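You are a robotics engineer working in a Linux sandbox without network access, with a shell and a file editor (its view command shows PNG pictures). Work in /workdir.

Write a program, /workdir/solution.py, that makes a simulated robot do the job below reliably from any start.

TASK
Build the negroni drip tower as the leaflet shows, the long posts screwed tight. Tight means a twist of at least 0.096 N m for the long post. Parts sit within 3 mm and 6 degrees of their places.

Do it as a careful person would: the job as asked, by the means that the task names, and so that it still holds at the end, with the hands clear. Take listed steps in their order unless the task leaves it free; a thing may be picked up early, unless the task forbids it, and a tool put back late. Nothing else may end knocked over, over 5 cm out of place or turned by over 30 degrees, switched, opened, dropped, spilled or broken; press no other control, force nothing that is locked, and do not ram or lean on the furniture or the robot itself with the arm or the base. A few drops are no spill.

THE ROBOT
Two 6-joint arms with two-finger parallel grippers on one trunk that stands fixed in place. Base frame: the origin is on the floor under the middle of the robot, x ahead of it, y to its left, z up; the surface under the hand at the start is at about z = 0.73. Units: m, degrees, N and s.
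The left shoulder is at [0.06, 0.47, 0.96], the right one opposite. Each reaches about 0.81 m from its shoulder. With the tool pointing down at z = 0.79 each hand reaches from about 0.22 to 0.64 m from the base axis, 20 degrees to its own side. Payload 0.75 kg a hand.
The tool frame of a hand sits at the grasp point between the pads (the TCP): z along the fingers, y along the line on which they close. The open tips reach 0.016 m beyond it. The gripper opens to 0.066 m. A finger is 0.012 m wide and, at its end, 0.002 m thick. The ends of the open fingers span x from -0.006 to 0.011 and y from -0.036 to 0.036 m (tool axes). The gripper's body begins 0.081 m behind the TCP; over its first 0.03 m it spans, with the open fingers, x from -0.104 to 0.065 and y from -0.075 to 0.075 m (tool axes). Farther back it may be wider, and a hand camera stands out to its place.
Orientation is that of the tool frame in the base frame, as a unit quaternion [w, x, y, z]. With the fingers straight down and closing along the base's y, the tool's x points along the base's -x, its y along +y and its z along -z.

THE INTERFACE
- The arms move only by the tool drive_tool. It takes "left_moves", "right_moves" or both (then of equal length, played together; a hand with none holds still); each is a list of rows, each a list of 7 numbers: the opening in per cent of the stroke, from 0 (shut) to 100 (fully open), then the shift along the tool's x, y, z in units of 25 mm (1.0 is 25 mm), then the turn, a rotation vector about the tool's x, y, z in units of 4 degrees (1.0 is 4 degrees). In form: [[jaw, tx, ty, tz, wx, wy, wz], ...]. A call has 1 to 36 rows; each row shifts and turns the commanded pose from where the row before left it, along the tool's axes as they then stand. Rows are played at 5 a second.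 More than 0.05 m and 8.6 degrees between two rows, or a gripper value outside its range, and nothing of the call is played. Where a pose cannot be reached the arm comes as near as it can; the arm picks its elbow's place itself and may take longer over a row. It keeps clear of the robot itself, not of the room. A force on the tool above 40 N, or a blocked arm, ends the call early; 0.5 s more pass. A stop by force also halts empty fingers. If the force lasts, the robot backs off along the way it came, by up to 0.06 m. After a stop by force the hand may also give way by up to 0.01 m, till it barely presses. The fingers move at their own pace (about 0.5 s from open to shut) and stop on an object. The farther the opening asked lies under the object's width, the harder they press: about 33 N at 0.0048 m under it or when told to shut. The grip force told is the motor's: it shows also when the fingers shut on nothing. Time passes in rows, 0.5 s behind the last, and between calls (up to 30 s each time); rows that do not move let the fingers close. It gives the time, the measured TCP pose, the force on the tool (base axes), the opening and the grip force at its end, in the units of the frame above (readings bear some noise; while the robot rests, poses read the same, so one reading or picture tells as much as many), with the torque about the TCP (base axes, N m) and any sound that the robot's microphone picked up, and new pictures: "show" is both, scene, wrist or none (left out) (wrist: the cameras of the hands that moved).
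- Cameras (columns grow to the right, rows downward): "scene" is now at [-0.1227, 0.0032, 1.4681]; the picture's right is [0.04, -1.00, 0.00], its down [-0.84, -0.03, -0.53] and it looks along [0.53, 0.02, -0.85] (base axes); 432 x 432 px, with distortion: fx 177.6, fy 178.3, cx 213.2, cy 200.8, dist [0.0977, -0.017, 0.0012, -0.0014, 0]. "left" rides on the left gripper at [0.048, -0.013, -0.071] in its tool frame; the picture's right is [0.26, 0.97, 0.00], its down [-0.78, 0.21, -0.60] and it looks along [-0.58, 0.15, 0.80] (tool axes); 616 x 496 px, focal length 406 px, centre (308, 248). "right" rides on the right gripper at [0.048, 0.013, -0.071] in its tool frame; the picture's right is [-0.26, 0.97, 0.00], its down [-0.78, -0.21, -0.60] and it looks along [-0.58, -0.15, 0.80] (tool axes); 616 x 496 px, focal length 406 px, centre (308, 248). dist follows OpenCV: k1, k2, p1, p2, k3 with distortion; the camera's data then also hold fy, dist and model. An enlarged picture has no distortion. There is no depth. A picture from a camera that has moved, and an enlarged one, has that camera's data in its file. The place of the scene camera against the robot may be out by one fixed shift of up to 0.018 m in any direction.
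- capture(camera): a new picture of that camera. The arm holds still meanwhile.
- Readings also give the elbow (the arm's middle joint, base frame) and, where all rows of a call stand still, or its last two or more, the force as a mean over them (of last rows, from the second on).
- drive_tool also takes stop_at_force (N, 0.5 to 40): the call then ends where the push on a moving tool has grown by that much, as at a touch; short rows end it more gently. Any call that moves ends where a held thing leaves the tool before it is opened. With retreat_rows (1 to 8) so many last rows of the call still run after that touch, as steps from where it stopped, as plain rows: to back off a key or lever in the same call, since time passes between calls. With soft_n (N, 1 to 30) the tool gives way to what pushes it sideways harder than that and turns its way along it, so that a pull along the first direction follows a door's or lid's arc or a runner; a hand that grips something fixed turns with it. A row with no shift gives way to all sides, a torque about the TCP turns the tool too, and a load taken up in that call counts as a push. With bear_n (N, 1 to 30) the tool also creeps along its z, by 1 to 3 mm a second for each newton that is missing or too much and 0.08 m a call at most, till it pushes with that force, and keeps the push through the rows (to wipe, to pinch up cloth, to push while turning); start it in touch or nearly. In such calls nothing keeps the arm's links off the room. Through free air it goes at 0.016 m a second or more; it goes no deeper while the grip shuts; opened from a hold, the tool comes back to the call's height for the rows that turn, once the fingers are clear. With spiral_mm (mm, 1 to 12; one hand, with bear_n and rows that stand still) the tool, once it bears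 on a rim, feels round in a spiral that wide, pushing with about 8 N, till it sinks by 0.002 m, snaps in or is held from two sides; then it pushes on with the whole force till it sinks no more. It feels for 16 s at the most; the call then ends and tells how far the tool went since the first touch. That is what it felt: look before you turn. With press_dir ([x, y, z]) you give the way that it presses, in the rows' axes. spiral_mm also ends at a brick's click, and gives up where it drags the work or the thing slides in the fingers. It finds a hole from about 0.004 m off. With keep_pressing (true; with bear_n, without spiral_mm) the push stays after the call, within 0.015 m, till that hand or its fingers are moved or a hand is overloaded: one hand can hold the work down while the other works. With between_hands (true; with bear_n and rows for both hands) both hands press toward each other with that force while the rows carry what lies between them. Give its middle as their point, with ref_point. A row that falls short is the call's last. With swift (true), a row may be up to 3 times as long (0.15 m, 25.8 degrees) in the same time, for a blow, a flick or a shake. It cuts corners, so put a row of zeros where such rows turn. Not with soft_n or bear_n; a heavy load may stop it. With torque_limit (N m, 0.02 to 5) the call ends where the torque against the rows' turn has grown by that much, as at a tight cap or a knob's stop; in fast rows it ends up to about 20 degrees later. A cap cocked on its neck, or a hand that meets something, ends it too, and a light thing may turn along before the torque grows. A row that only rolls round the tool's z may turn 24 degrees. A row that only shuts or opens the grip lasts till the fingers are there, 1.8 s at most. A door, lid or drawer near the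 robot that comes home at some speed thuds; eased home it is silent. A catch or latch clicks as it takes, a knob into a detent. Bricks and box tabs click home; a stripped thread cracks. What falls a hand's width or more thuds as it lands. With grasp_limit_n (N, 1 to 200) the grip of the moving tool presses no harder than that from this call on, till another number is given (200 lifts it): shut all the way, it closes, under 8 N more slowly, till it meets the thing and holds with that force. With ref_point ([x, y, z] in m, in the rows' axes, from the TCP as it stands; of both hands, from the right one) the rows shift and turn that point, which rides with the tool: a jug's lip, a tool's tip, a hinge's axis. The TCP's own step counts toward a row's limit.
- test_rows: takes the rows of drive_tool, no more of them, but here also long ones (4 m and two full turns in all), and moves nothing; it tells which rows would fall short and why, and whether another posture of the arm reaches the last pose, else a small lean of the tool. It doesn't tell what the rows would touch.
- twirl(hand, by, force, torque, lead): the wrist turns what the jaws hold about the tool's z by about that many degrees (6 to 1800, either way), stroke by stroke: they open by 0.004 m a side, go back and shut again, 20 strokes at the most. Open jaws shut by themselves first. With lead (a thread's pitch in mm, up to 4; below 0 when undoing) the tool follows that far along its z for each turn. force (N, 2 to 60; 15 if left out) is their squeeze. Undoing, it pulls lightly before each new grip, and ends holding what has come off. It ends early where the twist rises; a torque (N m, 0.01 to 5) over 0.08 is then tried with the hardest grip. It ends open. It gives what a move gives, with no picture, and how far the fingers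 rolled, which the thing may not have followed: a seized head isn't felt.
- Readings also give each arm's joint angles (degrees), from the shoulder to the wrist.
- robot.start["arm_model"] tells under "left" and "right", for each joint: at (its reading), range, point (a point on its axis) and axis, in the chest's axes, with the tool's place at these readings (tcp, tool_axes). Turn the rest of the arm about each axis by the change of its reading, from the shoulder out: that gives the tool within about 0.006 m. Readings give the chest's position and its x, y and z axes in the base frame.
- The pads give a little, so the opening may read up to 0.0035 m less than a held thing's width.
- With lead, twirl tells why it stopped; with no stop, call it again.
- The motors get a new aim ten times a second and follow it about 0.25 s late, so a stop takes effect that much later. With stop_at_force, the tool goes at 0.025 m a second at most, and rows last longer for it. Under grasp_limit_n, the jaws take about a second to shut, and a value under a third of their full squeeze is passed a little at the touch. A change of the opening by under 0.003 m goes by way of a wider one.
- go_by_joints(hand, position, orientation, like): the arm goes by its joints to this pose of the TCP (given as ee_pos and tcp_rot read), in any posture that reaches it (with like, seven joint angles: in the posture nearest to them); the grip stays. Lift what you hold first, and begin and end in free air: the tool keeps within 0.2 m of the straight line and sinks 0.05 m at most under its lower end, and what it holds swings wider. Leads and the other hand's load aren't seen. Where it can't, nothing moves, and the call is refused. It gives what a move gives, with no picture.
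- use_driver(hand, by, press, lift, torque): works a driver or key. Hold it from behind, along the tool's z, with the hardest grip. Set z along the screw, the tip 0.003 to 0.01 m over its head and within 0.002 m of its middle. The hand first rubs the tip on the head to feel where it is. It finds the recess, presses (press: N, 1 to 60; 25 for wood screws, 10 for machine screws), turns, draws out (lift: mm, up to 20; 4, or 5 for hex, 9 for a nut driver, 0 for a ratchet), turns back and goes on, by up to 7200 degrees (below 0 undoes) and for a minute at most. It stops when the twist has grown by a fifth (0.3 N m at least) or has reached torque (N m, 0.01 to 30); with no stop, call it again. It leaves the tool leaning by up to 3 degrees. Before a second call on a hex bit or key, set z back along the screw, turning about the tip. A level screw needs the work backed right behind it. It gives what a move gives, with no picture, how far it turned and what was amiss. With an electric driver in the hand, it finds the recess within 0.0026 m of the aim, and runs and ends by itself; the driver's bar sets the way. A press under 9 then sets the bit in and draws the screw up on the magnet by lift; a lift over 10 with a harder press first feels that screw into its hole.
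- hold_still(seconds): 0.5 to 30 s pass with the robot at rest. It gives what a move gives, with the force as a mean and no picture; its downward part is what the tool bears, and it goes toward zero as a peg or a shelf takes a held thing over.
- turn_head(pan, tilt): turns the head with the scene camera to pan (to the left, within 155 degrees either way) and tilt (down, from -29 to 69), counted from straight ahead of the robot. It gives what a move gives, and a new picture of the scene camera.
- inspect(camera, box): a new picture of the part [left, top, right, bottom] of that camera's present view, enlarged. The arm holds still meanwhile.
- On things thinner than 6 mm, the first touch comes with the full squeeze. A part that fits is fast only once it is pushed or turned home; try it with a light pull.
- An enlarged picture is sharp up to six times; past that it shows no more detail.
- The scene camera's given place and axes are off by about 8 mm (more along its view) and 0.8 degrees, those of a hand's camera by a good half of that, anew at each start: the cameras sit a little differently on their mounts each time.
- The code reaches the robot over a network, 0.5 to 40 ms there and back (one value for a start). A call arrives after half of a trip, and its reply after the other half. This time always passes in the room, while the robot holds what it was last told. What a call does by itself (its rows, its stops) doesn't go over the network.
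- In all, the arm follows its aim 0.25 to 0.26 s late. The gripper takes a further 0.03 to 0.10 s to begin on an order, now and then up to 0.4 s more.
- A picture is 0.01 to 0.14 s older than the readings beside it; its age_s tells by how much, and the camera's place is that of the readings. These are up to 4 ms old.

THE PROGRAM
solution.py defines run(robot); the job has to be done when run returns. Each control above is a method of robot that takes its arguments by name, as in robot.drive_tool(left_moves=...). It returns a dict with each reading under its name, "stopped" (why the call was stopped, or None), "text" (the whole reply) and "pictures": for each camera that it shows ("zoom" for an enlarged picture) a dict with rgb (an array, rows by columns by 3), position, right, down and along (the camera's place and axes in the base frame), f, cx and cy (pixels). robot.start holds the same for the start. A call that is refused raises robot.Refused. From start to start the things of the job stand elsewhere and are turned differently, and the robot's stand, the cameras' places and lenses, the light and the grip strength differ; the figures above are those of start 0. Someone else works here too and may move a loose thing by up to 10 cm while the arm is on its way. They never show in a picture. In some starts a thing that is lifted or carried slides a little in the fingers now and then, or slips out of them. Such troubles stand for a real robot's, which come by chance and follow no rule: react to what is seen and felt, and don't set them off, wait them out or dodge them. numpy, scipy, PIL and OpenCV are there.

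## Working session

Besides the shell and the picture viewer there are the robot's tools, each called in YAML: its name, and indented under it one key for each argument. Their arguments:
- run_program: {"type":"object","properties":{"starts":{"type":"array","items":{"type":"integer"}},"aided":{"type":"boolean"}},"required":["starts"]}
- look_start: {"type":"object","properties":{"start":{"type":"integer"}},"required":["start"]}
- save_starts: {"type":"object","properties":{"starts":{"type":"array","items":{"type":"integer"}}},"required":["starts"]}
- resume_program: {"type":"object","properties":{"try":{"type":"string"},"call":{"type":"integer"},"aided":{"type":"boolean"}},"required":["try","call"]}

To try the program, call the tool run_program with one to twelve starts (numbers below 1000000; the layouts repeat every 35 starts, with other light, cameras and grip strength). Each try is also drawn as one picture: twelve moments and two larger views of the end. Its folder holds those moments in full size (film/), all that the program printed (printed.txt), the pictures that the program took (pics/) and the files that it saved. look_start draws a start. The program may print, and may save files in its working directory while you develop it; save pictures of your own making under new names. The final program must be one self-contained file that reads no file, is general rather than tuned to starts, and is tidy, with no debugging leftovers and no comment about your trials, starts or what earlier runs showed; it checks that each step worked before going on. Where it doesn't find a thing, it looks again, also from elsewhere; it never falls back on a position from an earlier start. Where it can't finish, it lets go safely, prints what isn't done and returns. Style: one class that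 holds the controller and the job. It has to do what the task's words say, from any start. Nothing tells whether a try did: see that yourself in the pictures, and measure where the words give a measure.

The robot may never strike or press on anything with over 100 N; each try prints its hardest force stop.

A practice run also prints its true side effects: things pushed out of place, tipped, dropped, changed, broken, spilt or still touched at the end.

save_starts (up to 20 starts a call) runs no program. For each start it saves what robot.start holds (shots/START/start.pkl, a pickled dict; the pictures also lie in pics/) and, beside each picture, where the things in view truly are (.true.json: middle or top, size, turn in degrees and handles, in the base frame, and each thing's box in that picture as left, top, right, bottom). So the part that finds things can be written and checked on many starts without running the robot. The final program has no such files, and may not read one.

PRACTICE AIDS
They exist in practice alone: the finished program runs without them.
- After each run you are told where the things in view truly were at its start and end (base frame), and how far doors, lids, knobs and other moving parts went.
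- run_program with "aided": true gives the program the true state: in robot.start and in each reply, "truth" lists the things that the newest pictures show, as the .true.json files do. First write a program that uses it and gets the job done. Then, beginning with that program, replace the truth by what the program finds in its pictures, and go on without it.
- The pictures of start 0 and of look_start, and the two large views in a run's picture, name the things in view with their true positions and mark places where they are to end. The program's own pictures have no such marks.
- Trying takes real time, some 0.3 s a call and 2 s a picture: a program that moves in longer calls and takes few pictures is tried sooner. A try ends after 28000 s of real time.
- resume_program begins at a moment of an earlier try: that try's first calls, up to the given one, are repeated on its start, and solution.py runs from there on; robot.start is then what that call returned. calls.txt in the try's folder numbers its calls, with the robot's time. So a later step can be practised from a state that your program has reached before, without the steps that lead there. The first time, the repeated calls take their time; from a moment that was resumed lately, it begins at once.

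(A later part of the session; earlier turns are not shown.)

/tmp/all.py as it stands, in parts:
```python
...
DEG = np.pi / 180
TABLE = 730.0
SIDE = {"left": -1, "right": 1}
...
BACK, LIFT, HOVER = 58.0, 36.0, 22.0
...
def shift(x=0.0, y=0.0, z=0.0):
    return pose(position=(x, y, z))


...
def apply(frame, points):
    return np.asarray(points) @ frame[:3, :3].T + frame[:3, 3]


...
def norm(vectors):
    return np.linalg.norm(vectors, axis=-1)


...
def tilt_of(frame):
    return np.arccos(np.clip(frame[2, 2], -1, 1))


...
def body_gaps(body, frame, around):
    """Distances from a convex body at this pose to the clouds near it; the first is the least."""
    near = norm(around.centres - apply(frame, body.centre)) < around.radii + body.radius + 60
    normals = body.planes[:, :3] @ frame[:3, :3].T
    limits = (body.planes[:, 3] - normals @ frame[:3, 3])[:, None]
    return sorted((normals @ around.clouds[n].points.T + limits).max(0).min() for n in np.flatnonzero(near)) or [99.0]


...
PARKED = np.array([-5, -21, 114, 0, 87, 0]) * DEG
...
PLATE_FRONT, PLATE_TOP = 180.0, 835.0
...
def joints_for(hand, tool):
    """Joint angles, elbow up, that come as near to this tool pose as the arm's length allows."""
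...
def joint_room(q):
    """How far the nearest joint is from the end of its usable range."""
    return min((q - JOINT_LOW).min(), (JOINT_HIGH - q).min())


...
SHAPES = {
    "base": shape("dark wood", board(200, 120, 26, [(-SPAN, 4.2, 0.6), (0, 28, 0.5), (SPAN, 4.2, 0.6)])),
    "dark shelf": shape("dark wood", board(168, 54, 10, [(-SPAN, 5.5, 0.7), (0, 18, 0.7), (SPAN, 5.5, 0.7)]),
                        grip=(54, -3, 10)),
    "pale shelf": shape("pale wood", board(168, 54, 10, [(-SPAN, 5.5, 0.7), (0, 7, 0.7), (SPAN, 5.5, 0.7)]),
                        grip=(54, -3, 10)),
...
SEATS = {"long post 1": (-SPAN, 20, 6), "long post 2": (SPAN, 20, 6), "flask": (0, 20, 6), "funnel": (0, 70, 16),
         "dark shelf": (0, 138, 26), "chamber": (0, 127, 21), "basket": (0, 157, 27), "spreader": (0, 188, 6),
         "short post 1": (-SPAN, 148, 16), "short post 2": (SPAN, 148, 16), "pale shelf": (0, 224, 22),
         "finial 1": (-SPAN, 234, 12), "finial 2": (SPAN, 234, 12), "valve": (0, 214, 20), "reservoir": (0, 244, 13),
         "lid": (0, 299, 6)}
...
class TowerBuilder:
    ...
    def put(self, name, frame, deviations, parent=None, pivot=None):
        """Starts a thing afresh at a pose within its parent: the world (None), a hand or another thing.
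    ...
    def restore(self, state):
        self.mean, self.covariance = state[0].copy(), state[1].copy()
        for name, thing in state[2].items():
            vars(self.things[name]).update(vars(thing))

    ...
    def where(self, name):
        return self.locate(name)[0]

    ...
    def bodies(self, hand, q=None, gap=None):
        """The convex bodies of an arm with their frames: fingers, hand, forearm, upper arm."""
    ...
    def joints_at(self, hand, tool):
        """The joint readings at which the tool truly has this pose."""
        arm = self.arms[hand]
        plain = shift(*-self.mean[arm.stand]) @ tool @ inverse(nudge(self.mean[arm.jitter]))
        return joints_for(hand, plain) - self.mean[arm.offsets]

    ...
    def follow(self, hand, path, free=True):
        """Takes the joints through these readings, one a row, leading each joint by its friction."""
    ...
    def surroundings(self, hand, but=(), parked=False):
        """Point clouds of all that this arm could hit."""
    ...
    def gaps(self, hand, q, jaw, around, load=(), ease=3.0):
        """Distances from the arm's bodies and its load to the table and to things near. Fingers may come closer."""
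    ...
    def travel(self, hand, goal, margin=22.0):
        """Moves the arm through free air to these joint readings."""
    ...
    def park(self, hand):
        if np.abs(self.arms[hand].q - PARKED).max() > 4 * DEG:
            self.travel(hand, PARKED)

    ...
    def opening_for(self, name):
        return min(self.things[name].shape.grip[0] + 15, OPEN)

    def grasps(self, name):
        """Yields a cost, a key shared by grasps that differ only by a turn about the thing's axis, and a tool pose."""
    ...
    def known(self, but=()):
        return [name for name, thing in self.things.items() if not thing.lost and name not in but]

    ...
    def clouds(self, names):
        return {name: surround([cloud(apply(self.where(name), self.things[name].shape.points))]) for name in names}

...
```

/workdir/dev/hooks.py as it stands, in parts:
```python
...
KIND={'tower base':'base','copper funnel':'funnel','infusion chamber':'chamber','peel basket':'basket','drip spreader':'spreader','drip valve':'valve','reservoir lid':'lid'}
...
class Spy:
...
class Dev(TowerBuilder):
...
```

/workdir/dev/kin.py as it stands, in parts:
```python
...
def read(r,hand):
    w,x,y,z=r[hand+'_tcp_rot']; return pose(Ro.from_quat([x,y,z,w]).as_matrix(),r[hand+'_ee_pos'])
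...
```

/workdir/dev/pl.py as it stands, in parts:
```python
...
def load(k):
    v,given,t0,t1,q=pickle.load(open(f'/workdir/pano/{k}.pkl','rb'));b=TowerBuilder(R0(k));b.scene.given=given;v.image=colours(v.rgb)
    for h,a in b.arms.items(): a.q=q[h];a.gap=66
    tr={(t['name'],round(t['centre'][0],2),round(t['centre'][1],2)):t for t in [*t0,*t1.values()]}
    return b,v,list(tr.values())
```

```bash
cd /workdir && cat src/f_plans.py src/g_job.py; cat dev/hooks.py dev/mk.sh dev/ed.py
```

```text
    # ------------------------------------------------------------ planning ahead

    def seat_of(self, name):
        """A part's goal in the tower. The valve's knob has to face the label, and the shelves lie along the base."""
        x, z, depth = SEATS[name]
        yaws = [90 * self.label_side] if name == "valve" else range(0, 360, 15 if self.things[name].shape.round else 180)
        return Record(parent="base", depth=depth,
                      frames=[self.where("base") @ shift(x, 0, z) @ turn(2, yaw * DEG) for yaw in yaws])

    def waiting(self):
        """The parts that are not in the tower yet, in the leaflet's order."""
        return [name for name in SEATS if self.things[name].parent != "base"]

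    def cost_later(self, name, start):
        """How hard a part's step will be from this pose, with the tower at its site and built up to that step."""
        state, waiting = self.saved(), self.waiting()
        if self.site is not None:
            self.put("base", self.site, np.zeros(6))
        for earlier in waiting[:waiting.index(name)]:
            self.put(earlier, shift(SEATS[earlier][0], 0, SEATS[earlier][1]), np.zeros(6), "base")
        plan = self.plan_move(name, start, self.seat_of(name))
        self.restore(state)
        return plan.cost if plan else np.inf

    def screwing_pose(self, base, x):
        """How awkward it is to screw in the post at x, with the better hand for it and its joints at a stroke's start."""
        options = []
        for hand in SIDE:
            tool = shift(*apply(base, (x, 0, SCREWED_HOME + 115)))
            bearing = np.arctan2(tool[1, 3] + 470 * SIDE[hand], tool[0, 3] - 60)
            cost, readings = self.strain(hand, tool @ turn(2, bearing) @ turn(1, np.pi), LIFT)
            if readings:
                options.append((cost, hand, [np.append(q[:5], -SIDE[hand] * 150 * DEG) for q in readings]))
        return min(options, default=(np.inf, None, None))

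    def swept_by(self, start, end):
        """The room that the base takes up on a straight way between two poses."""
        outline = SHAPES["base"].body.points * (1, 1, 8)
        return hull(np.vstack([apply(start, outline), apply(end, outline)]))

    def clouds(self, names):
        return {name: surround([cloud(apply(self.where(name), self.things[name].shape.points))]) for name in names}

    def in_the_way(self, site, clouds):
        """Those of the things that would come too near the base on its way to a site, or there."""
        base = self.where("base")
        bodies = self.swept_by(base, base), self.swept_by(base, site), self.swept_by(site, site)
        gaps = {name: [body_gaps(body, np.eye(4), around)[0] for body in bodies] for name, around in clouds.items()}
        return [name for name, (now, on_the_way, there) in gaps.items()
                if on_the_way < min(now - 1, 11) or there < min(14, now + 14 * (norm(site - base).max() > 1))]

    def choose_site(self):
        """Chooses where to drag the base, so that the arms reach all of the tower and few parts have to make room."""
        base, options = self.where("base"), []
        fixed = [name for name in self.known() if name in (*FIXTURES, *SHELVES, *RACKED)]
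        fixed, loose = self.clouds(fixed), self.clouds(self.known(but=["base", *fixed]))
        for x, y in [base[:2, 3], *itertools.product(range(260, 530, 14), range(-200, 220, 14))]:
            site = pose(base[:3, :3], (x, y, base[2, 3]))
            cost = sum(self.screwing_pose(site, hole)[0] for hole in (-SPAN, SPAN))
            if cost < np.inf and self.over_table(apply(site, SHAPES["base"].body.points)).min() > 6:
                if not self.in_the_way(site, fixed):
                    cost += sum((max(0, np.hypot(x - 60, y + 470 * side) - 540) / 45) ** 2 for side in SIDE.values())
                    options.append((cost + 1.2 * len(self.in_the_way(site, loose)) + (norm(site - base).max() > 1), site))
        best, tried = (np.inf, None), []
        for cost, self.site in sorted(options, key=lambda option: option[0]):
            if cost < best[0] and len(tried) < 25 and all(norm(self.site - other).max() > 18 for other in tried):
                tried.append(self.site)
                for name in ("pale shelf", "dark shelf", *RACKED):
                    if cost < best[0]:
                        cost += min(self.cost_later(name, self.where(name)), 25) / (1 if name in SHELVES else 3)
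                best = min(best, (cost, self.site), key=lambda option: option[0])
        self.site = best[1]
        if self.site is None:
            raise Failure("there is no place for the tower within reach")

    def free_spots(self, name):
        """Places on the table where a part could wait, the handiest first."""
        form, base = self.things[name].shape, self.where("base")
        site = base if self.site is None else self.site
        bodies = [(self.things[other].shape.body, inverse(self.where(other))) for other in self.known(but=[name])]
        bodies.append((self.swept_by(base, site), np.eye(4)))
        spots = np.array(list(itertools.product(range(240, 660, 12), range(-640, 600, 12), [TABLE])))
        probes = spots[:, None] + UP * np.array([8, 22, 45, 75])[:, None]
        room = np.min([(apply(back, probes) @ body.planes[:, :3].T + body.planes[:, 3]).max(2).min(1)
                       for body, back in bodies], axis=0) - norm(form.points[:, :2]).max()
        reaches = [norm(spots[:, :2] - (60, -470 * side)) for side in SIDE.values()
                   if norm(self.where(name)[:2, 3] - (60, -470 * side)) < 770]
        costs = (np.min([np.square((reach - 430) / 90) for reach in reaches or [0 * room]], axis=0)
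                 + np.square(np.maximum(45 - room, 0) / 18) + np.square(np.maximum(200 - norm(spots - site[:3, 3]), 0) / 60))
        chosen = []
        for k in np.argsort(costs):
            if room[k] > 14 and len(chosen) < 24 and all(norm(spots[k] - spots[other]) > 55 for other in chosen):
                if self.over_table(spots[k]) > form.radius + 12:
                    chosen.append(k)
        return spots[chosen]

    def plan_relocation(self, name):
        """The cost and the goal of the best move to a spot from which the part's own step is possible."""
        form, now = self.things[name].shape, self.where(name)
        upright = tilt_of(now) < 15 * DEG
        best = np.inf, None
        for tilt in [0] if upright else [0, *(tilt for tilt in leanings(form.pieces[0].profile) if tilt < 2.2)]:
            any_yaw = form.round and tilt == 0 and name != "valve"
            for count, spot in enumerate(self.free_spots(name)):
                if best[0] < 6 + 2 * count:
                    return best
                frames = [shift(*spot) @ resting(form, tilt, yaw * DEG) for yaw in range(0, 360, 15)]
                if not self.plan_move(name, now, Record(parent=None, depth=0, frames=frames)):
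                    continue
                for choice in [frames] if any_yaw else [[frame] for frame in frames[::3]]:
                    goal = Record(parent=None, depth=0, frames=choice)
                    plan = self.plan_move(name, now, goal)
                    if plan and plan.cost < best[0]:
                        best = min(best, (plan.cost + self.cost_later(name, choice[0]), goal), key=lambda option: option[0])
        return best

    def resting_on(self, name):
        """The waiting parts that stand on this one."""
        bottoms = {other: apply(self.where(other), self.things[other].shape.points)[:, 2].min() for other in self.waiting()}
        return [other for other, bottom in bottoms.items()
                if bottom > bottoms[name] + 7 and self.nearness(other, self.where(other), [name]) < 3.5]

    # ------------------------------------------------------------ the job

    def goal_on_tower(self, name, x, z, depth):
        """The valve's knob has to face the label's side, and the shelves lie along the base."""
        thing = self.things[name]
        yaws = [-90] if name == "valve" else range(0, 360, 15 if thing.shape.round else 180)
        return Record(parent="base", depth=depth, frames=[self.where("base") @ shift(x, 0, z) @ turn(2, yaw * DEG)
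                                                          for yaw in yaws])

    def place(self, name, goal):
        """Sets a held thing into its goal and lets go of it."""
        hand = self.things[name].parent
        seat = self.hover(name, goal)
        for attempt in range(9):
            aside = 1.2 * (attempt > 1) * np.array([np.cos(2.4 * attempt), np.sin(2.4 * attempt)])
            if self.lower(name, goal, seat, aside) < (1.8 if goal.parent else 6):
                self.release(hand, goal.parent, seat)
                return hand
            self.slide(hand, shift(z=goal.depth + 16 - self.height_over(name, goal, seat)) @ self.where(hand), free=False)
        raise Failure(f"the {name} does not go into its place")

    def move(self, name, goal):
        plan = self.plan_move(name, self.where(name), goal)
        self.pick(name, plan.hand, plan.grasp)
        hand = self.place(name, goal)
        self.study(self.hand_view(hand), [name])

    def roll(self, hand, angle, sink=0.0):
        """Turns the wrist, clockwise seen from above. Gives the twist that it then bears."""
        arm = self.arms[hand]
        count = int(abs(angle) / (23 * DEG)) + 1
        self.drive(hand, [shift(z=-sink * k / count) @ arm.command @ turn(2, angle * k / count)
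                          for k in range(1, count + 1)])
        return -arm.torque @ arm.read[:3, 2]

    def screw_in(self, name, x):
        """Turns a long post home in strokes, till the pads slip on it with more than the twist asked for."""
        def start_of_stroke(hand, back=0.0):
            q = self.joints_at(hand, shift(*apply(self.where("base"), (x, 0, SCREWED_HOME + 115 + back))) @ turn(1, np.pi))
            return np.append(q[:5], -SIDE[hand] * 150 * DEG)

        hand = max(SIDE, key=lambda hand: start_of_stroke(hand, BACK)[2])
        arm, squeeze = self.arms[hand], 20.0
        self.park(OTHER[hand])
        arm.jaw = 38
        self.travel(hand, start_of_stroke(hand, BACK))
        for stroke in range(14):
            self.doubt(name, [0.4 * DEG, 0.4 * DEG, 0, 0.2, 0.2, 1.5], pivot=(x, 0, 20))
            self.doubt("base", [0, 0, 1 * DEG, 1, 1, 0])
            self.check_tower(self.hand_view(hand))
            left_over = self.grasp_of(name)[2, 3] - SCREWED_HOME
            tool = self.locate_tool(hand, start_of_stroke(hand))[0]
            if stroke == 0:
                self.slide(hand, tool, pace=8)
            self.settle(hand, tool, tolerance=0.9, tries=2)
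            arm.jaw = 0
            self.drive(hand, [arm.command] * 3, grasp_limit_n=squeeze)
            self.roll(hand, 280 * DEG, sink=2)
            twist = np.mean([self.roll(hand, 4 * DEG) for _ in range(5)]) if left_over < 2.5 else 0.0
            say('twist',stroke,left_over,twist,arm.squeeze)
            arm.jaw = 38
            self.drive(hand, [arm.command] * 2, grasp_limit_n=200)
            if twist > 0.14:
                self.put(name, shift(x, 0, SCREWED_HOME), [0.1 * DEG, 0.1 * DEG, 0, 0.15, 0.15, 0.15], "base")
                self.slide(hand, self.where(hand) @ shift(z=-BACK), free=False)
                return
            if twist > 0.09:
                squeeze += 6
            self.roll(hand, -SIDE[hand] * arm.q[5] - 150 * DEG, sink=-2)
        raise Failure(f"the {name} does not get tight")


# ======== dev hooks
import pickle,time,traceback,os
np.set_printoptions(precision=2,suppress=True,linewidth=220)
KIND={'tower base':'base','copper funnel':'funnel','infusion chamber':'chamber','peel basket':'basket','drip spreader':'spreader','drip valve':'valve','reservoir lid':'lid'}
LOG=open('log.txt','w')
def say(*a):
    print(*a,file=LOG,flush=True)
class Spy:
    def __init__(s,r): s.r=r;s.start=r.start;s.Refused=r.Refused;s.n=0;s.last=r.start;s.truth={}
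    def __getattr__(s,k):
        f=getattr(s.r,k)
        def g(**kw):
            s.n+=1;rep=f(**kw);s.last=rep
            if rep.get('stopped') or k in('twirl',) or 'sound' in rep or 'heard' in rep['text'] or 'spiral_mm' in kw: say('  call',s.n,k,'|',' | '.join(l for l in rep['text'].split('\n') if not l.startswith(('left_','right_','chest','head','time_s')))[:600])
            for t in rep.get('truth') or (): s.truth[t['name'],round(t['centre'][1]*10)]=t
            return rep
        return g
def draw(b,view,names,gamma=.7,zoom=1):
    im=cv2.resize((255*(view.rgb/255.)**gamma).astype(np.uint8),None,fx=zoom,fy=zoom,interpolation=cv2.INTER_CUBIC)
    for n in names:
        o=b.outline(view,n)
        if len(o.points)==0: continue
        for u,bd in zip(b.trace(view,o).pixels,o.looks): cv2.circle(im,tuple(((u+.5)*zoom*16-8).astype(int)),11,[(0,255,255),(255,0,255),(255,255,0)][bd],-1,cv2.LINE_AA,4)
    return im
def calstr(b):
    return '\n'.join(f"{h} off {b.mean[a.offsets]/DEG} stand {b.mean[a.stand]} mount {b.mean[a.mount[:3]]/DEG} {b.mean[a.mount[3:]]}" for h,a in b.arms.items())+f"\nscene {b.mean[b.scene.mount[:3]]/DEG} {b.mean[b.scene.mount[3:]]}"
def ps(T): return f"[{T[0,3]:.1f} {T[1,3]:.1f} {T[2,3]:.1f} y{yaw_of(T)/DEG:.0f} t{tilt_of(T)/DEG:.1f}]"
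def snapshot(b,tag):
    os.makedirs('st',exist_ok=True)
    d={k:v for k,v in b.__dict__.items() if k not in('robot','things')}
    d['things']={n:Record(**{k:v for k,v in t.__dict__.items() if k!='shape'}) for n,t in b.things.items()}
    pickle.dump(d,open(f'st/{b.robot.n:04d}_{tag}.pkl','wb'))
def reload(b,path):
    import glob;path=glob.glob('/workdir/runs/'+path)[0];b.robot.n=int(os.path.basename(path)[:4])
    d=pickle.load(open(path,'rb'));b.__dict__.update(d)
    for t in b.things.values(): t.shape=SHAPES[t.kind]
class Dev(TowerBuilder):
    depth=0
    def observe(s,view,names,*a,**k):
        old={n:s.where(n) for n in names};pre=(s.mean.copy(),s.covariance.copy())
        r=super().observe(view,names,*a,**k);seen=[n for n in r if r[n] is not None]
        if seen:
            os.makedirs('ov',exist_ok=True);view.k=getattr(view,'k',0)+1;view.seen=getattr(view,'seen',[])+seen
            cv2.imwrite(f'ov/{s.robot.n:04d}.jpg',draw(s,view,view.seen)[...,::-1])
            say('  see',s.robot.n,view.camera,' '.join(f"{n.replace(' ','')[:10]}:{r[n]:.2f}/{norm(s.where(n)[:3,3]-old[n][:3,3]):.1f}" for n in seen))
        return r
    def follow(s,hand,path,free=True):
        super().follow(hand,path,free);a=s.arms[hand];T=links(hand,path[-1])[-1]
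        say('  go',s.robot.n,hand[0],len(path),'q',np.round(path[-1]/DEG).astype(int),'err',a.read[:3,3]-T[:3,3],'%.2f'%(norm(rotation_between(a.read,T))/DEG),'F',a.force,'gap %.1f'%a.gap)
    def keep(s,view,tag=''):
        os.makedirs('vw',exist_ok=True);m,c,t=s.saved()
        pickle.dump((Record(camera=view.camera,png=cv2.imencode('.png',view.rgb)[1],f=view.f,centre=view.centre),m,c,{n:Record(**{k:v for k,v in x.__dict__.items() if k!='shape'}) for n,x in t.items()},s.arms,s.scene,s.table_outline and s.table_outline[1]),open(f'vw/{s.robot.n:04d}{tag}.pkl','wb'))
    def hand_view(s,hand):
        v=super().hand_view(hand);s.keep(v);return v
    def panorama(s):
        v=super().panorama();s.keep(v,'_pano');return v
def traced(name,snap=False):
    f=getattr(TowerBuilder,name)
    def g(s,*a,**k):
        if snap: snapshot(s,name)
        t=time.process_time();say(f'{name}{[x for x in a if isinstance(x,(str,int,float))]} call {s.robot.n} t={s.robot.last.get("time_s")}')
        try: r=f(s,*a,**k)
        except Failure as e: say(f' !{name}',type(e).__name__,e);raise
        if name=='plan_move': say(' plan',r and (round(r.cost,1),r.hand,round(180-tilt_of(r.grasp)/DEG)),'%.1fs'%(time.process_time()-t))
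        elif isinstance(r,(float,bool,np.floating,np.bool_)): say(f' ={name}',r)
        return r
    setattr(Dev,name,g)
for _n in 'move pick hover calibrate drag install screw_in survey'.split():
    if hasattr(TowerBuilder,_n): traced(_n,True)
for _n in 'check_grip plan_move lower release find_again relocate'.split():
    if hasattr(TowerBuilder,_n): traced(_n)

def photo(b,tag,point,half=36):
    p=b.robot.capture(camera='scene')['pictures']['scene'];v=b.view_of('scene',p);u=project(v,b.locate_camera('scene')[0],np.array(point,float))
    u=np.clip(u,half,431-half).astype(int);z=b.robot.inspect(camera='scene',box=[int(x) for x in (*(u-half),*(u+half))])['pictures']['zoom']
    cv2.imwrite(f'{tag}.png',z['rgb'][...,::-1]);return b.view_of('scene',z)
#!/bin/bash
# usage: mk.sh main.py  -> solution.py with dev hooks
cd /workdir; cat src/[a-y]_*.py dev/hooks.py dev/$1 > solution.py; python3 -m py_compile solution.py
def sub(f,a,b,n=1):
    f=f if '/' in f else __import__('glob').glob(f'/workdir/src/{f}_*.py')[0]
    s=open(f).read();assert s.count(a)>=1,(f,a);assert n==0 or s.count(a)==1,('many',f,a);open(f,'w').write(s.replace(a,b))
def cut(f,a,b,new):
    "replace from the start of a up to (not including) b"
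    f=f if '/' in f else __import__('glob').glob(f'/workdir/src/{f}_*.py')[0]
    s=open(f).read();i=s.index(a);j=s.index(b,i+1) if b else len(s);open(f,'w').write(s[:i]+new+s[j:])
```

```bash
cd /workdir && cat dev/x2.py; echo ------; cat dev/p3.py; echo -----; cat dev/p1.py; echo ----; cat dev/p2.py; echo ----; cat dev/fake.py; echo; cat dev/s2.py; ls dev pano runs
```

```text
def run(robot):
    b=Dev(Spy(robot));reload(b,'008*/st/*end.pkl');hand='left';arm=b.arms[hand]
    try:
        b.park('right')
        B=b.where('base');bear=np.arctan2(B[1,3]-470,B[0,3]-60)
        G=turn(2,bear-yaw_of(B)-.1)@shift(z=24)@turn(1,np.pi-25*DEG)@shift(-PAD_X,0,-PAD_TIP)
        arm.jaw=40;b.travel(hand,b.joints_at(hand,shift(z=40)@B@G));b.study(b.hand_view(hand),['base']);B=b.where('base')
        b.slide(hand,shift(z=8)@B@G,pace=6);b.settle(hand,shift(z=7)@B@G);b.slide(hand,shift(z=-5)@B@G,pace=3,free=False)
        say('tips',ps(b.where(hand)@shift(PAD_X,0,PAD_TIP)),'corner',apply(b.where(hand),(8.5,0,16)))
        b.set_jaw(hand,66);say('gap',arm.gap,arm.squeeze);b.study(b.hand_view(hand),['base'])
        B2=shift(350,30,TABLE)@turn(2,-90*DEG)
        b.follow(hand,b.line(hand,shift(z=-3)@B@G,shift(z=-3)@B2@G,8),free=False);say('gap',arm.gap,arm.squeeze,ps(b.where(hand)@inverse(G)))
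        B3=B2@turn(2,-25*DEG);b.follow(hand,b.line(hand,shift(z=-3)@B2@G,shift(z=-3)@B3@G,8),free=False);say('gap',arm.gap,arm.squeeze,ps(b.where(hand)@inverse(G)))
        F=b.where(hand)@inverse(G);b.put('base',shift(F[0,3],F[1,3],TABLE)@turn(2,yaw_of(F)),[0,0,6*DEG,4,4,0])
        b.set_jaw(hand,40);b.slide(hand,shift(z=60)@b.where(hand),free=False);b.study(b.hand_view(hand),['base']);say('base',ps(b.where('base')))
        snapshot(b,'dragged')
        goal=Record(parent='base',depth=12,frames=[b.where('base')@shift(-SPAN,0,14)@turn(2,a*15*DEG) for a in range(24)])
        name='long post 1';p=b.plan_move(name,b.where(name),goal);b.pick(name,p.hand,p.grasp);seat=b.hover(name,goal);snapshot(b,'over');h=b.lower(name,goal,seat)
        say('  at',ps(b.where(name)),'goal',ps(b.where(goal.parent)@seat));snapshot(b,'in')
        photo(b,'in',b.where(name)[:3,3]+(0,0,50))
        b.release(hand,'base');b.doubt(name,[3*DEG,3*DEG,0,1,1,3],pivot=(-SPAN,0,20));b.study(b.hand_view(hand),[name]);say('  rests',ps(b.where(name)))
        photo(b,'free',b.where(name)[:3,3]+(0,0,50))
    except Exception: say(traceback.format_exc());print(traceback.format_exc()[-600:])
    snapshot(b,'end')
------
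exec(open('/workdir/dev/pl.py').read())
for a in sys.argv[1:]:
    k,n=a.split(',');k=int(k)
    b,v,tr=load(k);st,to=pickle.load(open(f'/workdir/pano/f{k}.pkl','rb'))
    for _,t in st[2].items(): t.shape=SHAPES[t.kind]
    b.restore(st);b.table_outline=v,to;b.label_side=-1
    for a in b.arms.values(): a.q=PARKED
    c=min((1e3*np.array(x['centre']) for x in tr if KIND.get(x['name'],x['name'])==b.things[n].kind),key=lambda c:norm(c-b.where(n)[:3,3]));d=(c-b.where(n)[:3,3])*(1,1,0)
    for m in b.known(): b.put(m,shift(*d)@b.where(m),np.zeros(6))
    print(k,n,c,d);R=[]
    for hand in SIDE:
        ar=b.surroundings(hand,but=[n],parked=True)
        for cost,key,g in b.grasps(n):
            T=b.where(n)@g;qs=[b.joints_at(hand,F) for F in (T,shift(z=LIFT)@T,T@shift(z=-BACK))];room=min(joint_room(q) for q in qs)/DEG
            if room>-3 and abs(qs[0][3])<1.3:
                G=[b.gaps(hand,q,b.opening_for(n),ar).min() for q in qs];R.append((min(room,min(G)-4),room,hand,key,np.round(qs[0]/DEG),np.round(G)))
    for r in sorted(R,key=lambda r:-r[0])[:4]: print('  ',*r[1:])
-----
exec(open('/workdir/dev/pl.py').read())
def ps(T): return f"[{T[0,3]:.0f} {T[1,3]:.0f} y{yaw_of(T)/DEG:.0f} t{tilt_of(T)/DEG:.0f}]"
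for k in map(int,sys.argv[1:]):
    b,v,tr=load(k);st,to=pickle.load(open(f'/workdir/pano/f{k}.pkl','rb'))
    for n,t in st[2].items(): t.shape=SHAPES[t.kind]
    b.restore(st);b.table_outline=v,to;b.label_side=-1;t=time.time()
    for a in b.arms.values(): a.q=PARKED
    try: b.choose_site()
    except Failure as e: print(k,e);continue
    way=b.in_the_way(b.site,b.clouds(b.known(but=['base'])));t1=time.time()-t
    c={n:b.cost_later(n,b.where(n)) for n in b.waiting() if not b.things[n].lost}
    print(k,'%.0fs %.0fs'%(t1,time.time()-t),ps(b.where('base')),'->',ps(b.site),'screw',[(round(b.screwing_pose(b.site,x)[0],1),b.screwing_pose(b.site,x)[1][0]) for x in(-SPAN,SPAN)],'way',way,{n:round(float(x)) if x<99 else 'X' for n,x in c.items() if x>8},flush=True)
----
exec(open('/workdir/dev/pl.py').read())
def ps(T): return f"[{T[0,3]:.0f} {T[1,3]:.0f} y{yaw_of(T)/DEG:.0f} t{tilt_of(T)/DEG:.0f}]"
for k in map(int,sys.argv[1:]):
    b,v,tr=load(k);st,to=pickle.load(open(f'/workdir/pano/f{k}.pkl','rb'))
    for n,t in st[2].items(): t.shape=SHAPES[t.kind]
    b.restore(st);b.table_outline=v,to;b.label_side=-1;t=time.time()
    for a in b.arms.values(): a.q=PARKED
    try: b.choose_site()
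    except Failure as e: print(k,e);continue
    way=b.in_the_way(b.site,b.clouds(b.known(but=['base'])));t1=time.time()-t
    c={n:b.cost_later(n,b.where(n)) for n in b.waiting() if not b.things[n].lost}
    print(k,'%.0fs %.0fs'%(t1,time.time()-t),ps(b.where('base')),'->',ps(b.site),'screw',[(round(b.screwing_pose(b.site,x)[0],1),b.screwing_pose(b.site,x)[1][0]) for x in(-SPAN,SPAN)],'way',way,{n:round(float(x)) if x<99 else 'X' for n,x in c.items() if x>8},flush=True)
    for n in [n for n in c if c[n]>15 or n in way]:
        t=time.time();cost,goal=b.plan_relocation(n);print(k,'   ',n,ps(b.where(n)),'%.0f'%c[n],'->','%.0f'%cost,goal and ps(goal.frames[0]),'%.0fs'%(time.time()-t),flush=True)
----
# kinematic stand-in for dry runs: python3 fake.py START
import sys,pickle,os,numpy as np
os.makedirs('/tmp/dry',exist_ok=True);os.chdir('/tmp/dry')
exec(open('/workdir/solution.py').read())
class R:
    class Refused(Exception): pass
    def __init__(s,k):
        s.start=pickle.load(open(f'/workdir/shots/{k}/start.pkl','rb'));s.T={};s.g={h:66 for h in SIDE};s.width=20
        for h in SIDE: s.T[h]=pose(Rotation.from_quat(np.roll(s.start[h+'_tcp_rot'],-1)).as_matrix(),1000*np.array(s.start[h+'_ee_pos']))
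    def rep(s,pic=None):
        r=dict(stopped=None,text='',time_s=0)
        for h in SIDE:
            q=joints_for(h,s.T[h]);T=links(h,q+joint_lag(q).mean(0))[-1]
            r.update({h+'_ee_pos':T[:3,3]/1e3,h+'_tcp_rot':np.roll(Rotation.from_matrix(T[:3,:3]).as_quat(),1),h+'_finger_gap':s.g[h]/1e3,h+'_finger_force':0,h+'_force':[0,0,0],h+'_torque':[0,0,.2]})
            if pic==h: C=T@CAMERA_ON_HAND[h];r['pictures']={h:dict(rgb=np.zeros((496,616,3),np.uint8),right=C[:3,0],down=C[:3,1],along=C[:3,2],position=C[:3,3]/1e3,f=405.5,cx=308,cy=248)}
        return r
    def go_by_joints(s,hand,position,orientation,like): s.T[hand]=pose(Rotation.from_quat(np.roll(orientation,-1)).as_matrix(),1000*np.array(position));return s.rep()
    def drive_tool(s,show=None,**k):
        for h in SIDE:
            if h+'_moves' in k:
                for r in k[h+'_moves']:
                    r=np.array(r);assert norm(r[1:4])<2 and norm(r[4:])<2.15;s.T[h]=s.T[h]@nudge(np.r_[r[4:]*4*DEG,r[1:4]*25])
                    if r[0]>0: s.g[h]=r[0]*.66;s.width=min(s.g[h]-15,54) if r[0]<100 else 54
                    else: s.g[h]=s.width
                return s.rep(h if show else None)
Dev.observe=lambda s,v,names,*a,**k:dict.fromkeys(names,.9)
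run(R(int(sys.argv[1])))

exec(open('/workdir/dev/pl.py').read())
for k in map(int,sys.argv[1:]):
    b,v,tr=load(k);t=time.time();b.sort_colours(v);b.find_all(v);dt=time.time()-t
    C=lambda n:apply(b.where(n),b.things[n].shape.centre*(0,0,1) if b.things[n].shape.round else b.things[n].shape.centre)
    pairs=[]
    for x in tr:
        kd=KIND.get(x['name'],x['name']);ns=[n for n in b.known() if b.things[n].kind==kd]
        if ns: n=min(ns,key=lambda n:norm(C(n)-1e3*np.array(x['centre'])));pairs.append((n,C(n),1e3*np.array(x['centre']),x))
    A=np.array([np.r_[p[1][:2],1] for p in pairs]);B=np.array([p[2][:2] for p in pairs]);w=np.ones(len(A))
    for _ in range(9): M=np.linalg.lstsq(A*w[:,None],B*w[:,None],rcond=None)[0];e=norm(A@M-B);w=1/(1+e/2)
    bad=[f"{p[0]}:{d:.0f}mm t{tilt_of(b.where(p[0]))/DEG:.0f}/{p[3]['tilt']}" for p,d in zip(pairs,e) if d>4 or abs(tilt_of(b.where(p[0]))/DEG-p[3]['tilt'])>6]
    print(k,'%.0fs'%dt,'LOST',[n for n in b.things if b.things[n].lost],'BAD',bad,'low',{n:round(float(t.score),2) for n,t in b.things.items() if getattr(t,'score',1)<.5},flush=True)
    cv2.imwrite(f'/tmp/f{k}.png',draw(b,v,b.known())[...,::-1]);pickle.dump((b.saved(),b.table_outline[1]),open(f'/workdir/pano/f{k}.pkl','wb'))
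dev:
cal1.py
cal2.py
cal2b.py
cal3.py
cal4.py
e1.py
e2.py
e3.py
e4.py
ed.py
fake.py
fing.py
fr1.py
fr2.py
fr3.py
grip2.py
hooks.py
kin.py
lib.py
mk.sh
ov.py
p1.py
p2.py
p3.py
pl.py
plot.py
pnp0.py
prof.py
s1.py
s2.py
s3.py
s4.py
s5.py
sheet.py
show3.py
show4.py
t1.py
t2.py
t3.py
t4.py
v1.py
v2.py
v3.py
v4.py
v5.py
v6.py
vis.py
vl.py
x1.py
x2.py
x3.py
x4.py
x5.py
x6.py
x7.py
x8.py
x9.py

pano:
0.pkl
0.png
1.pkl
1.png
10.pkl
10.png
11.pkl
11.png
12.pkl
12.png
13.pkl
13.png
14.pkl
14.png
15.pkl
15.png
16.pkl
16.png
17.pkl
17.png
18.pkl
18.png
19.pkl
19.png
2.pkl
2.png
3.pkl
3.png
4.pkl
4.png
5.pkl
5.png
6.pkl
6.png
7.pkl
7.png
8.pkl
8.png
9.pkl
9.png
f0.pkl
f1.pkl
f10.pkl
f11.pkl
f12.pkl
f13.pkl
f14.pkl
f15.pkl
f16.pkl
f17.pkl
f18.pkl
f19.pkl
f2.pkl
f3.pkl
f4.pkl
f5.pkl
f6.pkl
f7.pkl
f8.pkl
f9.pkl

runs:
002_start1
003_start0
004_start0
005_start0
005_start5
006_start0
007_start0
008_start0
009_start0
010_start0
011_start0
012_start0
013_start0
014_start0
015_start1
015_start3
016_start0
016_start10
016_start2
016_start4
016_start5
016_start6
016_start7
016_start8
016_start9
017_start11
017_start12
017_start13
017_start14
017_start15
017_start16
017_start17
017_start18
017_start19
018_start9
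019_start0
019_start1
019_start14
019_start15
019_start17
019_start19
019_start8
019_start9
```

View /workdir/pano/2.png

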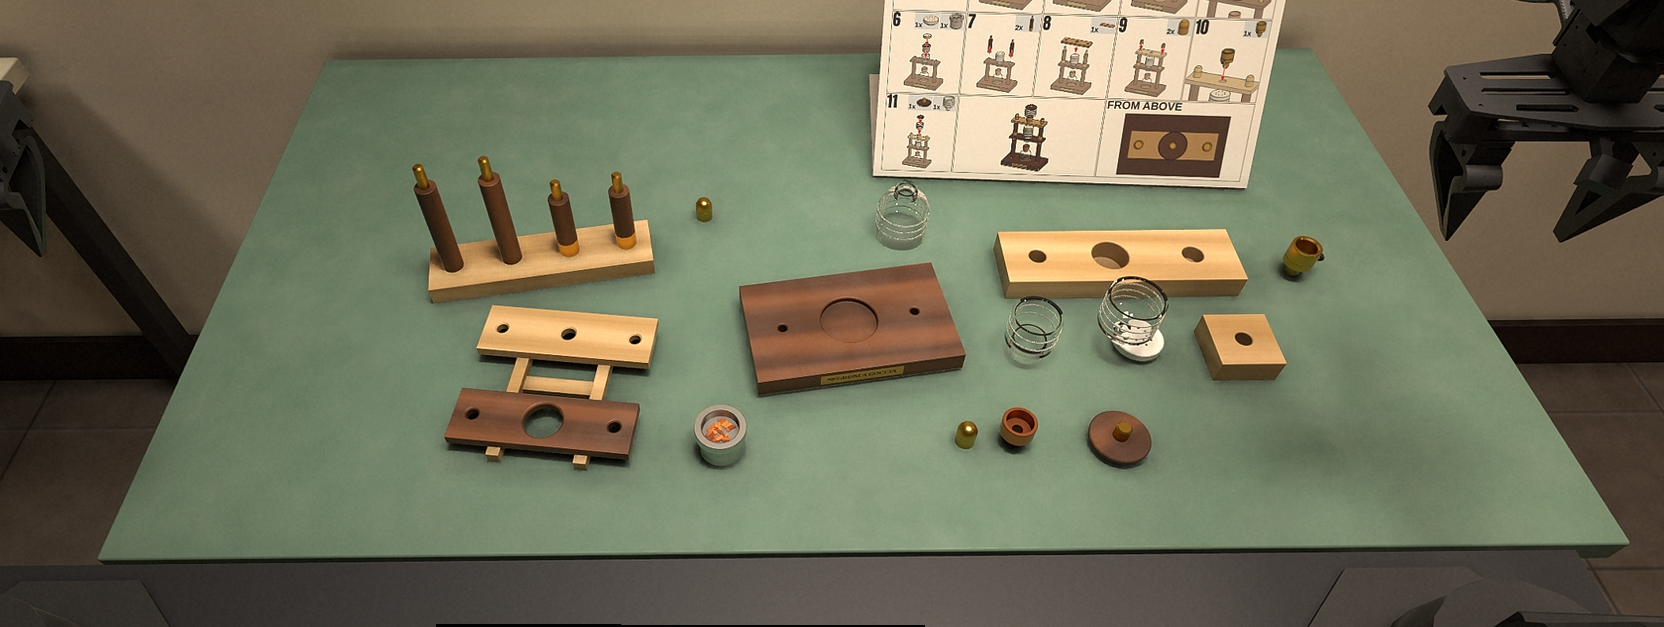

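```bash
cd /workdir && cat dev/pl.py; export OMP_NUM_THREADS=1; python3 dev/p3.py "2,finial 1" "2,finial 2" "6,reservoir" "15,flask" "15,dark shelf"
```

```text
import sys;sys.path.insert(0,'/workdir/dev')
exec(open('/workdir/dev/lib.py').read())
import types;sys.modules['types'].SimpleNamespace=Record
class R0:
    def __init__(s,k): s.start=pickle.load(open(f'/workdir/shots/{k}/start.pkl','rb'))
def load(k):
    v,given,t0,t1,q=pickle.load(open(f'/workdir/pano/{k}.pkl','rb'));b=TowerBuilder(R0(k));b.scene.given=given;v.image=colours(v.rgb)
    for h,a in b.arms.items(): a.q=q[h];a.gap=66
    tr={(t['name'],round(t['centre'][0],2),round(t['centre'][1],2)):t for t in [*t0,*t1.values()]}
    return b,v,list(tr.values())
2 finial 1 [630.  42. 743.] [-5.9  -6.97  0.  ]
   -2.3491876503118307 left (-40, 0, 0) [ 38.  70.  39. -10.  31.  15.] [-11.  -5.  -9.]
   -1.0635268591307268 left (40, 0, 0) [  38.   69.   43.  -11.   29. -164.] [-15. -10.  -9.]
   -1.6325772774034113 left (-50, 0, 0) [ 43.  70.  46. -51.  27.  66.] [-16. -16.  12.]
   -1.2464676036641622 left (50, 0, 0) [  43.   69.   48.  -54.   26. -111.] [-16. -16.   1.]
2 finial 2 [ 337. -203.  743.] [-8.88 -5.35  0.  ]
   23.212774117811176 right (0, 0, 0) [ 43.  30. 112.  -0.  37.  88.] [ 7. 18. 33.]
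   23.313689911279837 right (0, 0, 0) [ 44.  30. 112.  -0.  37. -76.] [ 7. 22. 33.]
   23.09527357860364 right (0, 0, 0) [ 43.  30. 113.  -0.  37. 103.] [ 7. 22. 33.]
   23.4235319033254 right (0, 0, 0) [ 44.  31. 112.  -0.  37. -61.] [ 7. 27. 33.]
6 reservoir [639.   6. 760.] [-8.39 -3.43  0.  ]
   -2.603571253739807 left (50, 0, 0) [  41.   71.   39.  -22.   23. -152.] [-6. 20. 21.]
   -2.1903456038687823 left (50, 0, 0) [ 37.  70.  40.  17.  21. 159.] [-6. 20. 21.]
   -2.9851200870228602 right (60, 0, 0) [  42.   71.   44.  -63.   12. -111.] [ -6.  11. -22.]
15 flask [614. -18. 763.] [  2.92 -11.49   0.  ]
   -0.5807832373475511 right (40, 0, 0) [  41.   69.   41.  -14.   32. -159.] [19. 27. 31.]
   -1.511574440831581 right (-40, 0, 0) [ 38.  70.  38.   8.  33. -12.] [ 7. 28. 24.]
   -1.575461157325852 right (-50, 0, 0) [ 45.  70.  43. -49.  31.  66.] [ 4. 28. 33.]
   -1.999051345446345 right (-40, 0, 0) [ 41.  70.  37. -13.  34.  19.] [16. 27. 26.]
15 dark shelf [243. 248. 749.] [ 6.79 -8.22  0.  ]
   10.957467054625644 left (0, -22, 0) [ 48.  17. 138.   0.  25. -38.] [-0.  7. 14.]
   10.334307623272995 left (0, 22, 0) [ 47.  17. 139.   0.  24. 141.] [-0.  7. 14.]
   12.97456381168119 left (0, 0, 0) [ 51.  19. 134.   0.  27. -35.] [-0.  8. 16.]
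   12.323304681348397 left (0, 0, 0) [ 50.  18. 135.   0.  26. 144.] [-0.  8. 16.]
```

```bash
cd /workdir && python3 -c "
import pickle
s=pickle.load(open('shots/0/start.pkl','rb'))
for j in s['arm_model']['left']['joints'] if 'joints' in s['arm_model']['left'] else s['arm_model']['left'].items(): print(j)
"
cat > dev/x10.py <<'E'
def run(robot):
    b=Dev(Spy(robot))
    try:
        for hand in SIDE:
            b.park(hand)
        for hand in SIDE:
            a=b.arms[hand]
            q=np.array([10,55,40,0,20,0])*DEG
            b.travel(hand,q)
            for q1 in (66,68,69,70,71,72,73):
                q[1]=q1*DEG;q[2]=(95-q1)*DEG
                b.follow(hand,[(a.q+q)/2,q.copy()],free=False)
                print(hand,q1,np.round(a.q/DEG,1),np.round(joints_for(hand,a.command)/DEG,1),b.robot.last[hand+'_joint angles'],b.robot.last['text'][:0])
            for q4 in (10,5,2):
                q[1]=66*DEG;q[4]=q4*DEG
                b.follow(hand,[(a.q+q)/2,q.copy()],free=False)
                print(hand,q4,np.round(a.q/DEG,1),b.robot.last[hand+'_joint angles'])
            b.park(hand);break
    except Exception: print(traceback.format_exc()[-600:])
E
dev/mk.sh x10.py
```

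```text
('at', [40.21, 5.71, 0.0, 82.86, 0.01, 92.33, 40.02])
('range', [[-175.0, 175.0], [-104.0, 70.0], [0.0, 0.0], [2.0, 178.0], [-175.0, 175.0], [-105.0, 126.0], [-175.0, 175.0]])
('point', [[0.06, 0.47, -0.048], [0.06, 0.47, 0.0], [0.06, 0.47, 0.0], [0.128, 0.4125, 0.2926], [0.2807, 0.2834, 0.2976], [0.3571, 0.2189, 0.3001], [0.3558, 0.2199, 0.1953]])
('axis', [[0.0, 0.0, -1.0], [0.6456, 0.7637, 0.0], [0.0, 0.0, 0.0], [0.6456, 0.7637, 0.0], [-0.7635, 0.6454, -0.025], [0.6456, 0.7637, -0.0002], [0.0122, -0.0101, 0.9999]])
('slides', [False, False, False, False, False, False, False])
('tcp', [0.3547, 0.2209, 0.1004])
('tool_axes', [[-0.9999, 0.0024, 0.0114], [0.0025, 0.9999, 0.01], [-0.0114, 0.0101, -0.9999]])
```

run_program:
  starts: [0]
  aided: true

```text
start 0: the program ran to its end; ended at 50 s after 19 calls; force stops 0; side effects: none; picture: runs/020_start0/film.png
truly, at the start (base frame, m): tower base middle [0.473, 0.101, 0.743], turned -85.0 degrees; short post middle [0.631, 0.309, 0.801], turned -54.0 degrees; short post middle [0.666, 0.26, 0.801], turned -54.0 degrees; finial middle [0.61, -0.011, 0.743], turned -127.0 degrees; dark shelf middle [0.347, 0.346, 0.749], turned -74.0 degrees; pale shelf middle [0.443, 0.374, 0.749], turned -74.0 degrees; flask middle [0.365, -0.161, 0.763], turned -113.0 degrees; copper funnel middle [0.337, 0.087, 0.746], turned 45.0 degrees; infusion chamber middle [0.458, -0.154, 0.758], turned -106.0 degrees; peel basket middle [0.343, -0.08, 0.748], turned 8.0 degrees; drip spreader middle [0.593, 0.09, 0.738], turned -141.0 degrees; drip valve middle [0.317, -0.379, 0.751], turned 86.0 degrees; reservoir middle [0.61, 0.1, 0.775], turned -167.0 degrees; reservoir lid middle [0.469,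 -0.413, 0.743], turned 72.0 degrees; long post middle [0.562, 0.406, 0.815], turned 126.0 degrees; long post middle [0.597, 0.358, 0.815], turned 126.0 degrees
truly, at the end (base frame, m): tower base middle [0.473, 0.101, 0.743], turned -85.0 degrees; short post middle [0.631, 0.309, 0.801], turned -54.0 degrees; short post middle [0.666, 0.26, 0.801], turned -54.0 degrees; dark shelf middle [0.347, 0.346, 0.749], turned -74.0 degrees; pale shelf middle [0.443, 0.374, 0.749], turned -74.0 degrees; flask middle [0.365, -0.161, 0.763], turned -113.0 degrees; copper funnel middle [0.337, 0.087, 0.746], turned 45.0 degrees; infusion chamber middle [0.458, -0.154, 0.758], turned -106.0 degrees; peel basket middle [0.343, -0.08, 0.748], turned 8.0 degrees; drip spreader middle [0.593, 0.09, 0.738], turned -141.0 degrees; drip valve middle [0.317, -0.379, 0.751], turned 86.0 degrees; reservoir middle [0.61, 0.1, 0.775], turned -167.0 degrees; reservoir lid middle [0.469, -0.413, 0.743], turned 72.0 degrees; long post middle [0.562, 0.406, 0.815], turned 126.0 degrees; long post middle [0.597, 0.358, 0.815], turned 126.0 degrees; shelf rest middle [0.395, 0.36, 0.737], turned -74.0 degrees
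left 66 [10.  66.1 28.8 -0.6 20.3  0.1] [ 9.7 65.4 28.3  0.1 19.6 -0.5] [10.0, 66.1, 0.0, 28.8, -0.6, 20.3, 0.1] 
left 68 [10.  67.9 27.4 -0.5 19.8 -0. ] [ 9.7 67.4 26.3  0.1 19.6 -0.5] [10.0, 68.2, 0.0, 26.7, -0.6, 20.2, 0.1] 
left 69 [ 9.7 68.9 26.   1.1 20.7 -1.5] [ 9.7 68.4 25.3  0.1 20.2 -0.5] [9.7, 69.0, 0.0, 25.9, 1.1, 20.7, -1.5] 
left 70 [ 9.7 69.9 25.4  1.4 19.9 -1.4] [10.1 69.4 24.3  0.1 19.6  0.1] [9.8, 70.0, 0.0, 25.2, 1.2, 20.0, -1.2] 
left 71 [ 9.8 70.4 25.5  1.3 18.9 -1. ] [10.1 70.4 23.3  0.1 19.6  0.1] [9.8, 70.4, 0.0, 25.4, 1.0, 19.0, -0.8] 
left 72 [ 9.9 70.4 25.8 -0.1 18.6  0.2] [10.1 71.4 22.3  0.1 20.2  0.1] [9.9, 70.5, 0.0, 25.7, -0.1, 18.8, 0.1] 
left 73 [10.  70.4 26.6  0.3 18.  -0.6] [10.1 72.4 21.3  0.1 20.2 -0.5] [9.9, 70.6, 0.0, 26.4, 0.8, 18.1, -1.2] 
left 10 [ 9.9 65.  23.5  1.7  9.3 -1.6] [9.9, 65.2, 0.0, 23.2, 1.2, 9.3, -1.1]
left 5 [ 9.9 65.  24.8 -0.5  3.6  0.6] [9.9, 65.2, 0.0, 24.6, -0.5, 3.7, 0.6]
left 2 [10.  65.3 23.6 -4.4  1.2  4.1] [10.0, 65.4, 0.0, 23.4, -4.6, 1.3, 4.2]
```

```bash
cd /workdir && cat > dev/p3.py <<'E'
exec(open('/workdir/dev/pl.py').read())
def who(b,hand,q,jaw,n):
    R=[]
    for k,(body,frame) in enumerate(b.bodies(hand,q,jaw)):
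        x,_,z=apply(frame,body.points).T
        R.append((round((z-TABLE).min()),k,'table'));R.append((round(np.maximum(z-PLATE_TOP,x-PLATE_FRONT).min()),k,'plate'))
        for m,c in b.clouds(b.known(but=[n])).items(): R.append((round(body_gaps(body,frame,c)[0]),k,m))
    return sorted(R)[:2]
for a in sys.argv[1:]:
    k,n=a.split(',');k=int(k)
    b,v,tr=load(k);st,to=pickle.load(open(f'/workdir/pano/f{k}.pkl','rb'))
    for _,t in st[2].items(): t.shape=SHAPES[t.kind]
    b.restore(st);b.table_outline=v,to;b.label_side=-1
    for a in b.arms.values(): a.q=PARKED
    c=min((1e3*np.array(x['centre']) for x in tr if KIND.get(x['name'],x['name'])==b.things[n].kind),key=lambda c:norm(c-b.where(n)[:3,3]));d=(c-b.where(n)[:3,3])*(1,1,0)
    for m in b.known(): b.put(m,shift(*d)@b.where(m),np.zeros(6))
    for m in list(SEATS)[:list(SEATS).index(n)]: b.things[m].lost=True
    print(k,n,c,d,tilt_of(b.where(n))/DEG);R=[]
    for hand in SIDE:
        ar=b.surroundings(hand,but=[n],parked=True)
        for cost,key,g in b.grasps(n):
            T=b.where(n)@g;qs=[b.joints_at(hand,F) for F in (T,shift(z=LIFT)@T,T@shift(z=-BACK))];room=min(joint_room(q) for q in qs)/DEG
            if room>-5 and abs(qs[0][3])<1.3 and T[2,2]<-.2 and abs(T[2,1])<.35:
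                G=[b.gaps(hand,q,b.opening_for(n),ar).min() for q in qs];R.append((min(room+2,min(G)-4),round(room,1),hand,key,np.round(qs[0]/DEG),np.round(G),qs[0]))
    for r in sorted(R,key=lambda r:-r[0])[:4]: print('  ',*r[1:-1],who(b,r[2],r[-1],b.opening_for(n),n))
E
export OMP_NUM_THREADS=1; python3 dev/p3.py "2,finial 1" "6,reservoir" "15,flask" "15,dark shelf"
```

```text
2 finial 1 [630.  42. 743.] [-5.9  -6.97  0.  ] 0.008833846327140515
   -1.1 left (40, 0, 0) [  38.   69.   43.  -11.   29. -164.] [ 4. 23. 31.] [(4, 0, 'table'), (4, 1, 'table')]
   -2.3 left (-40, 0, 0) [ 38.  70.  39. -10.  31.  15.] [ 7. 33. 37.] [(4, 0, 'table'), (4, 1, 'table')]
   -2.5 left (-40, 0, 0) [ 35.  71.  39.  12.  32. -18.] [ 7. 33. 39.] [(4, 0, 'table'), (4, 1, 'table')]
   -1.6 left (-50, 0, 0) [ 43.  70.  46. -51.  27.  66.] [-1. 21. 33.] [(-1, 4, 'rack'), (4, 0, 'table')]
6 reservoir [639.   6. 760.] [-8.39 -3.43  0.  ] 0.023718447813120335
   -3.2 right (-60, 0, 0) [ 42.  71.  43. -57.  13.  63.] [ 3. 27. 28.] [(3, 4, 'long block'), (15, 1, 'base')]
   -3.2 left (-50, 0, 0) [ 37.  71.  36.  15.  23. -19.] [14. 39. 40.] [(14, 4, 'base'), (25, 0, 'base')]
   -3.7 left (-50, 0, 0) [ 41.  72.  35. -20.  25.  26.] [14. 39. 40.] [(14, 4, 'base'), (27, 0, 'base')]
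   -3.4 left (-60, 0, 0) [ 41.  69.  48. -68.  11.  73.] [ 1. 27. 22.] [(1, 4, 'base'), (20, 0, 'base')]
15 flask [614. -18. 763.] [  2.92 -11.49   0.  ] 0.01657208456260478
   -0.6 right (40, 0, 0) [  41.   69.   41.  -14.   32. -159.] [19. 27. 31.] [(16, 0, 'table'), (16, 1, 'table')]
   -1.5 right (-40, 0, 0) [ 38.  70.  38.   8.  33. -12.] [ 7. 28. 24.] [(7, 4, 'chamber'), (16, 0, 'table')]
   -1.6 right (-50, 0, 0) [ 45.  70.  43. -49.  31.  66.] [ 4. 28. 33.] [(4, 4, 'finial 1'), (6, 2, 'chamber')]
   -2.0 right (-40, 0, 0) [ 41.  70.  37. -13.  34.  19.] [16. 27. 26.] [(16, 0, 'table'), (16, 1, 'table')]
15 dark shelf [243. 248. 749.] [ 6.79 -8.22  0.  ] 0.04817918227812682
   11.0 left (0, -22, 0) [ 48.  17. 138.   0.  25. -38.] [-0.  7. 14.] [(3, 0, 'plate'), (3, 2, 'plate')]
   10.3 left (0, 22, 0) [ 47.  17. 139.   0.  24. 141.] [-0.  7. 14.] [(3, 1, 'plate'), (3, 2, 'plate')]
   13.0 left (0, 0, 0) [ 51.  19. 134.   0.  27. -35.] [-0.  8. 16.] [(3, 0, 'plate'), (3, 2, 'plate')]
   12.3 left (0, 0, 0) [ 50.  18. 135.   0.  26. 144.] [-0.  8. 16.] [(3, 1, 'plate'), (3, 2, 'plate')]
```

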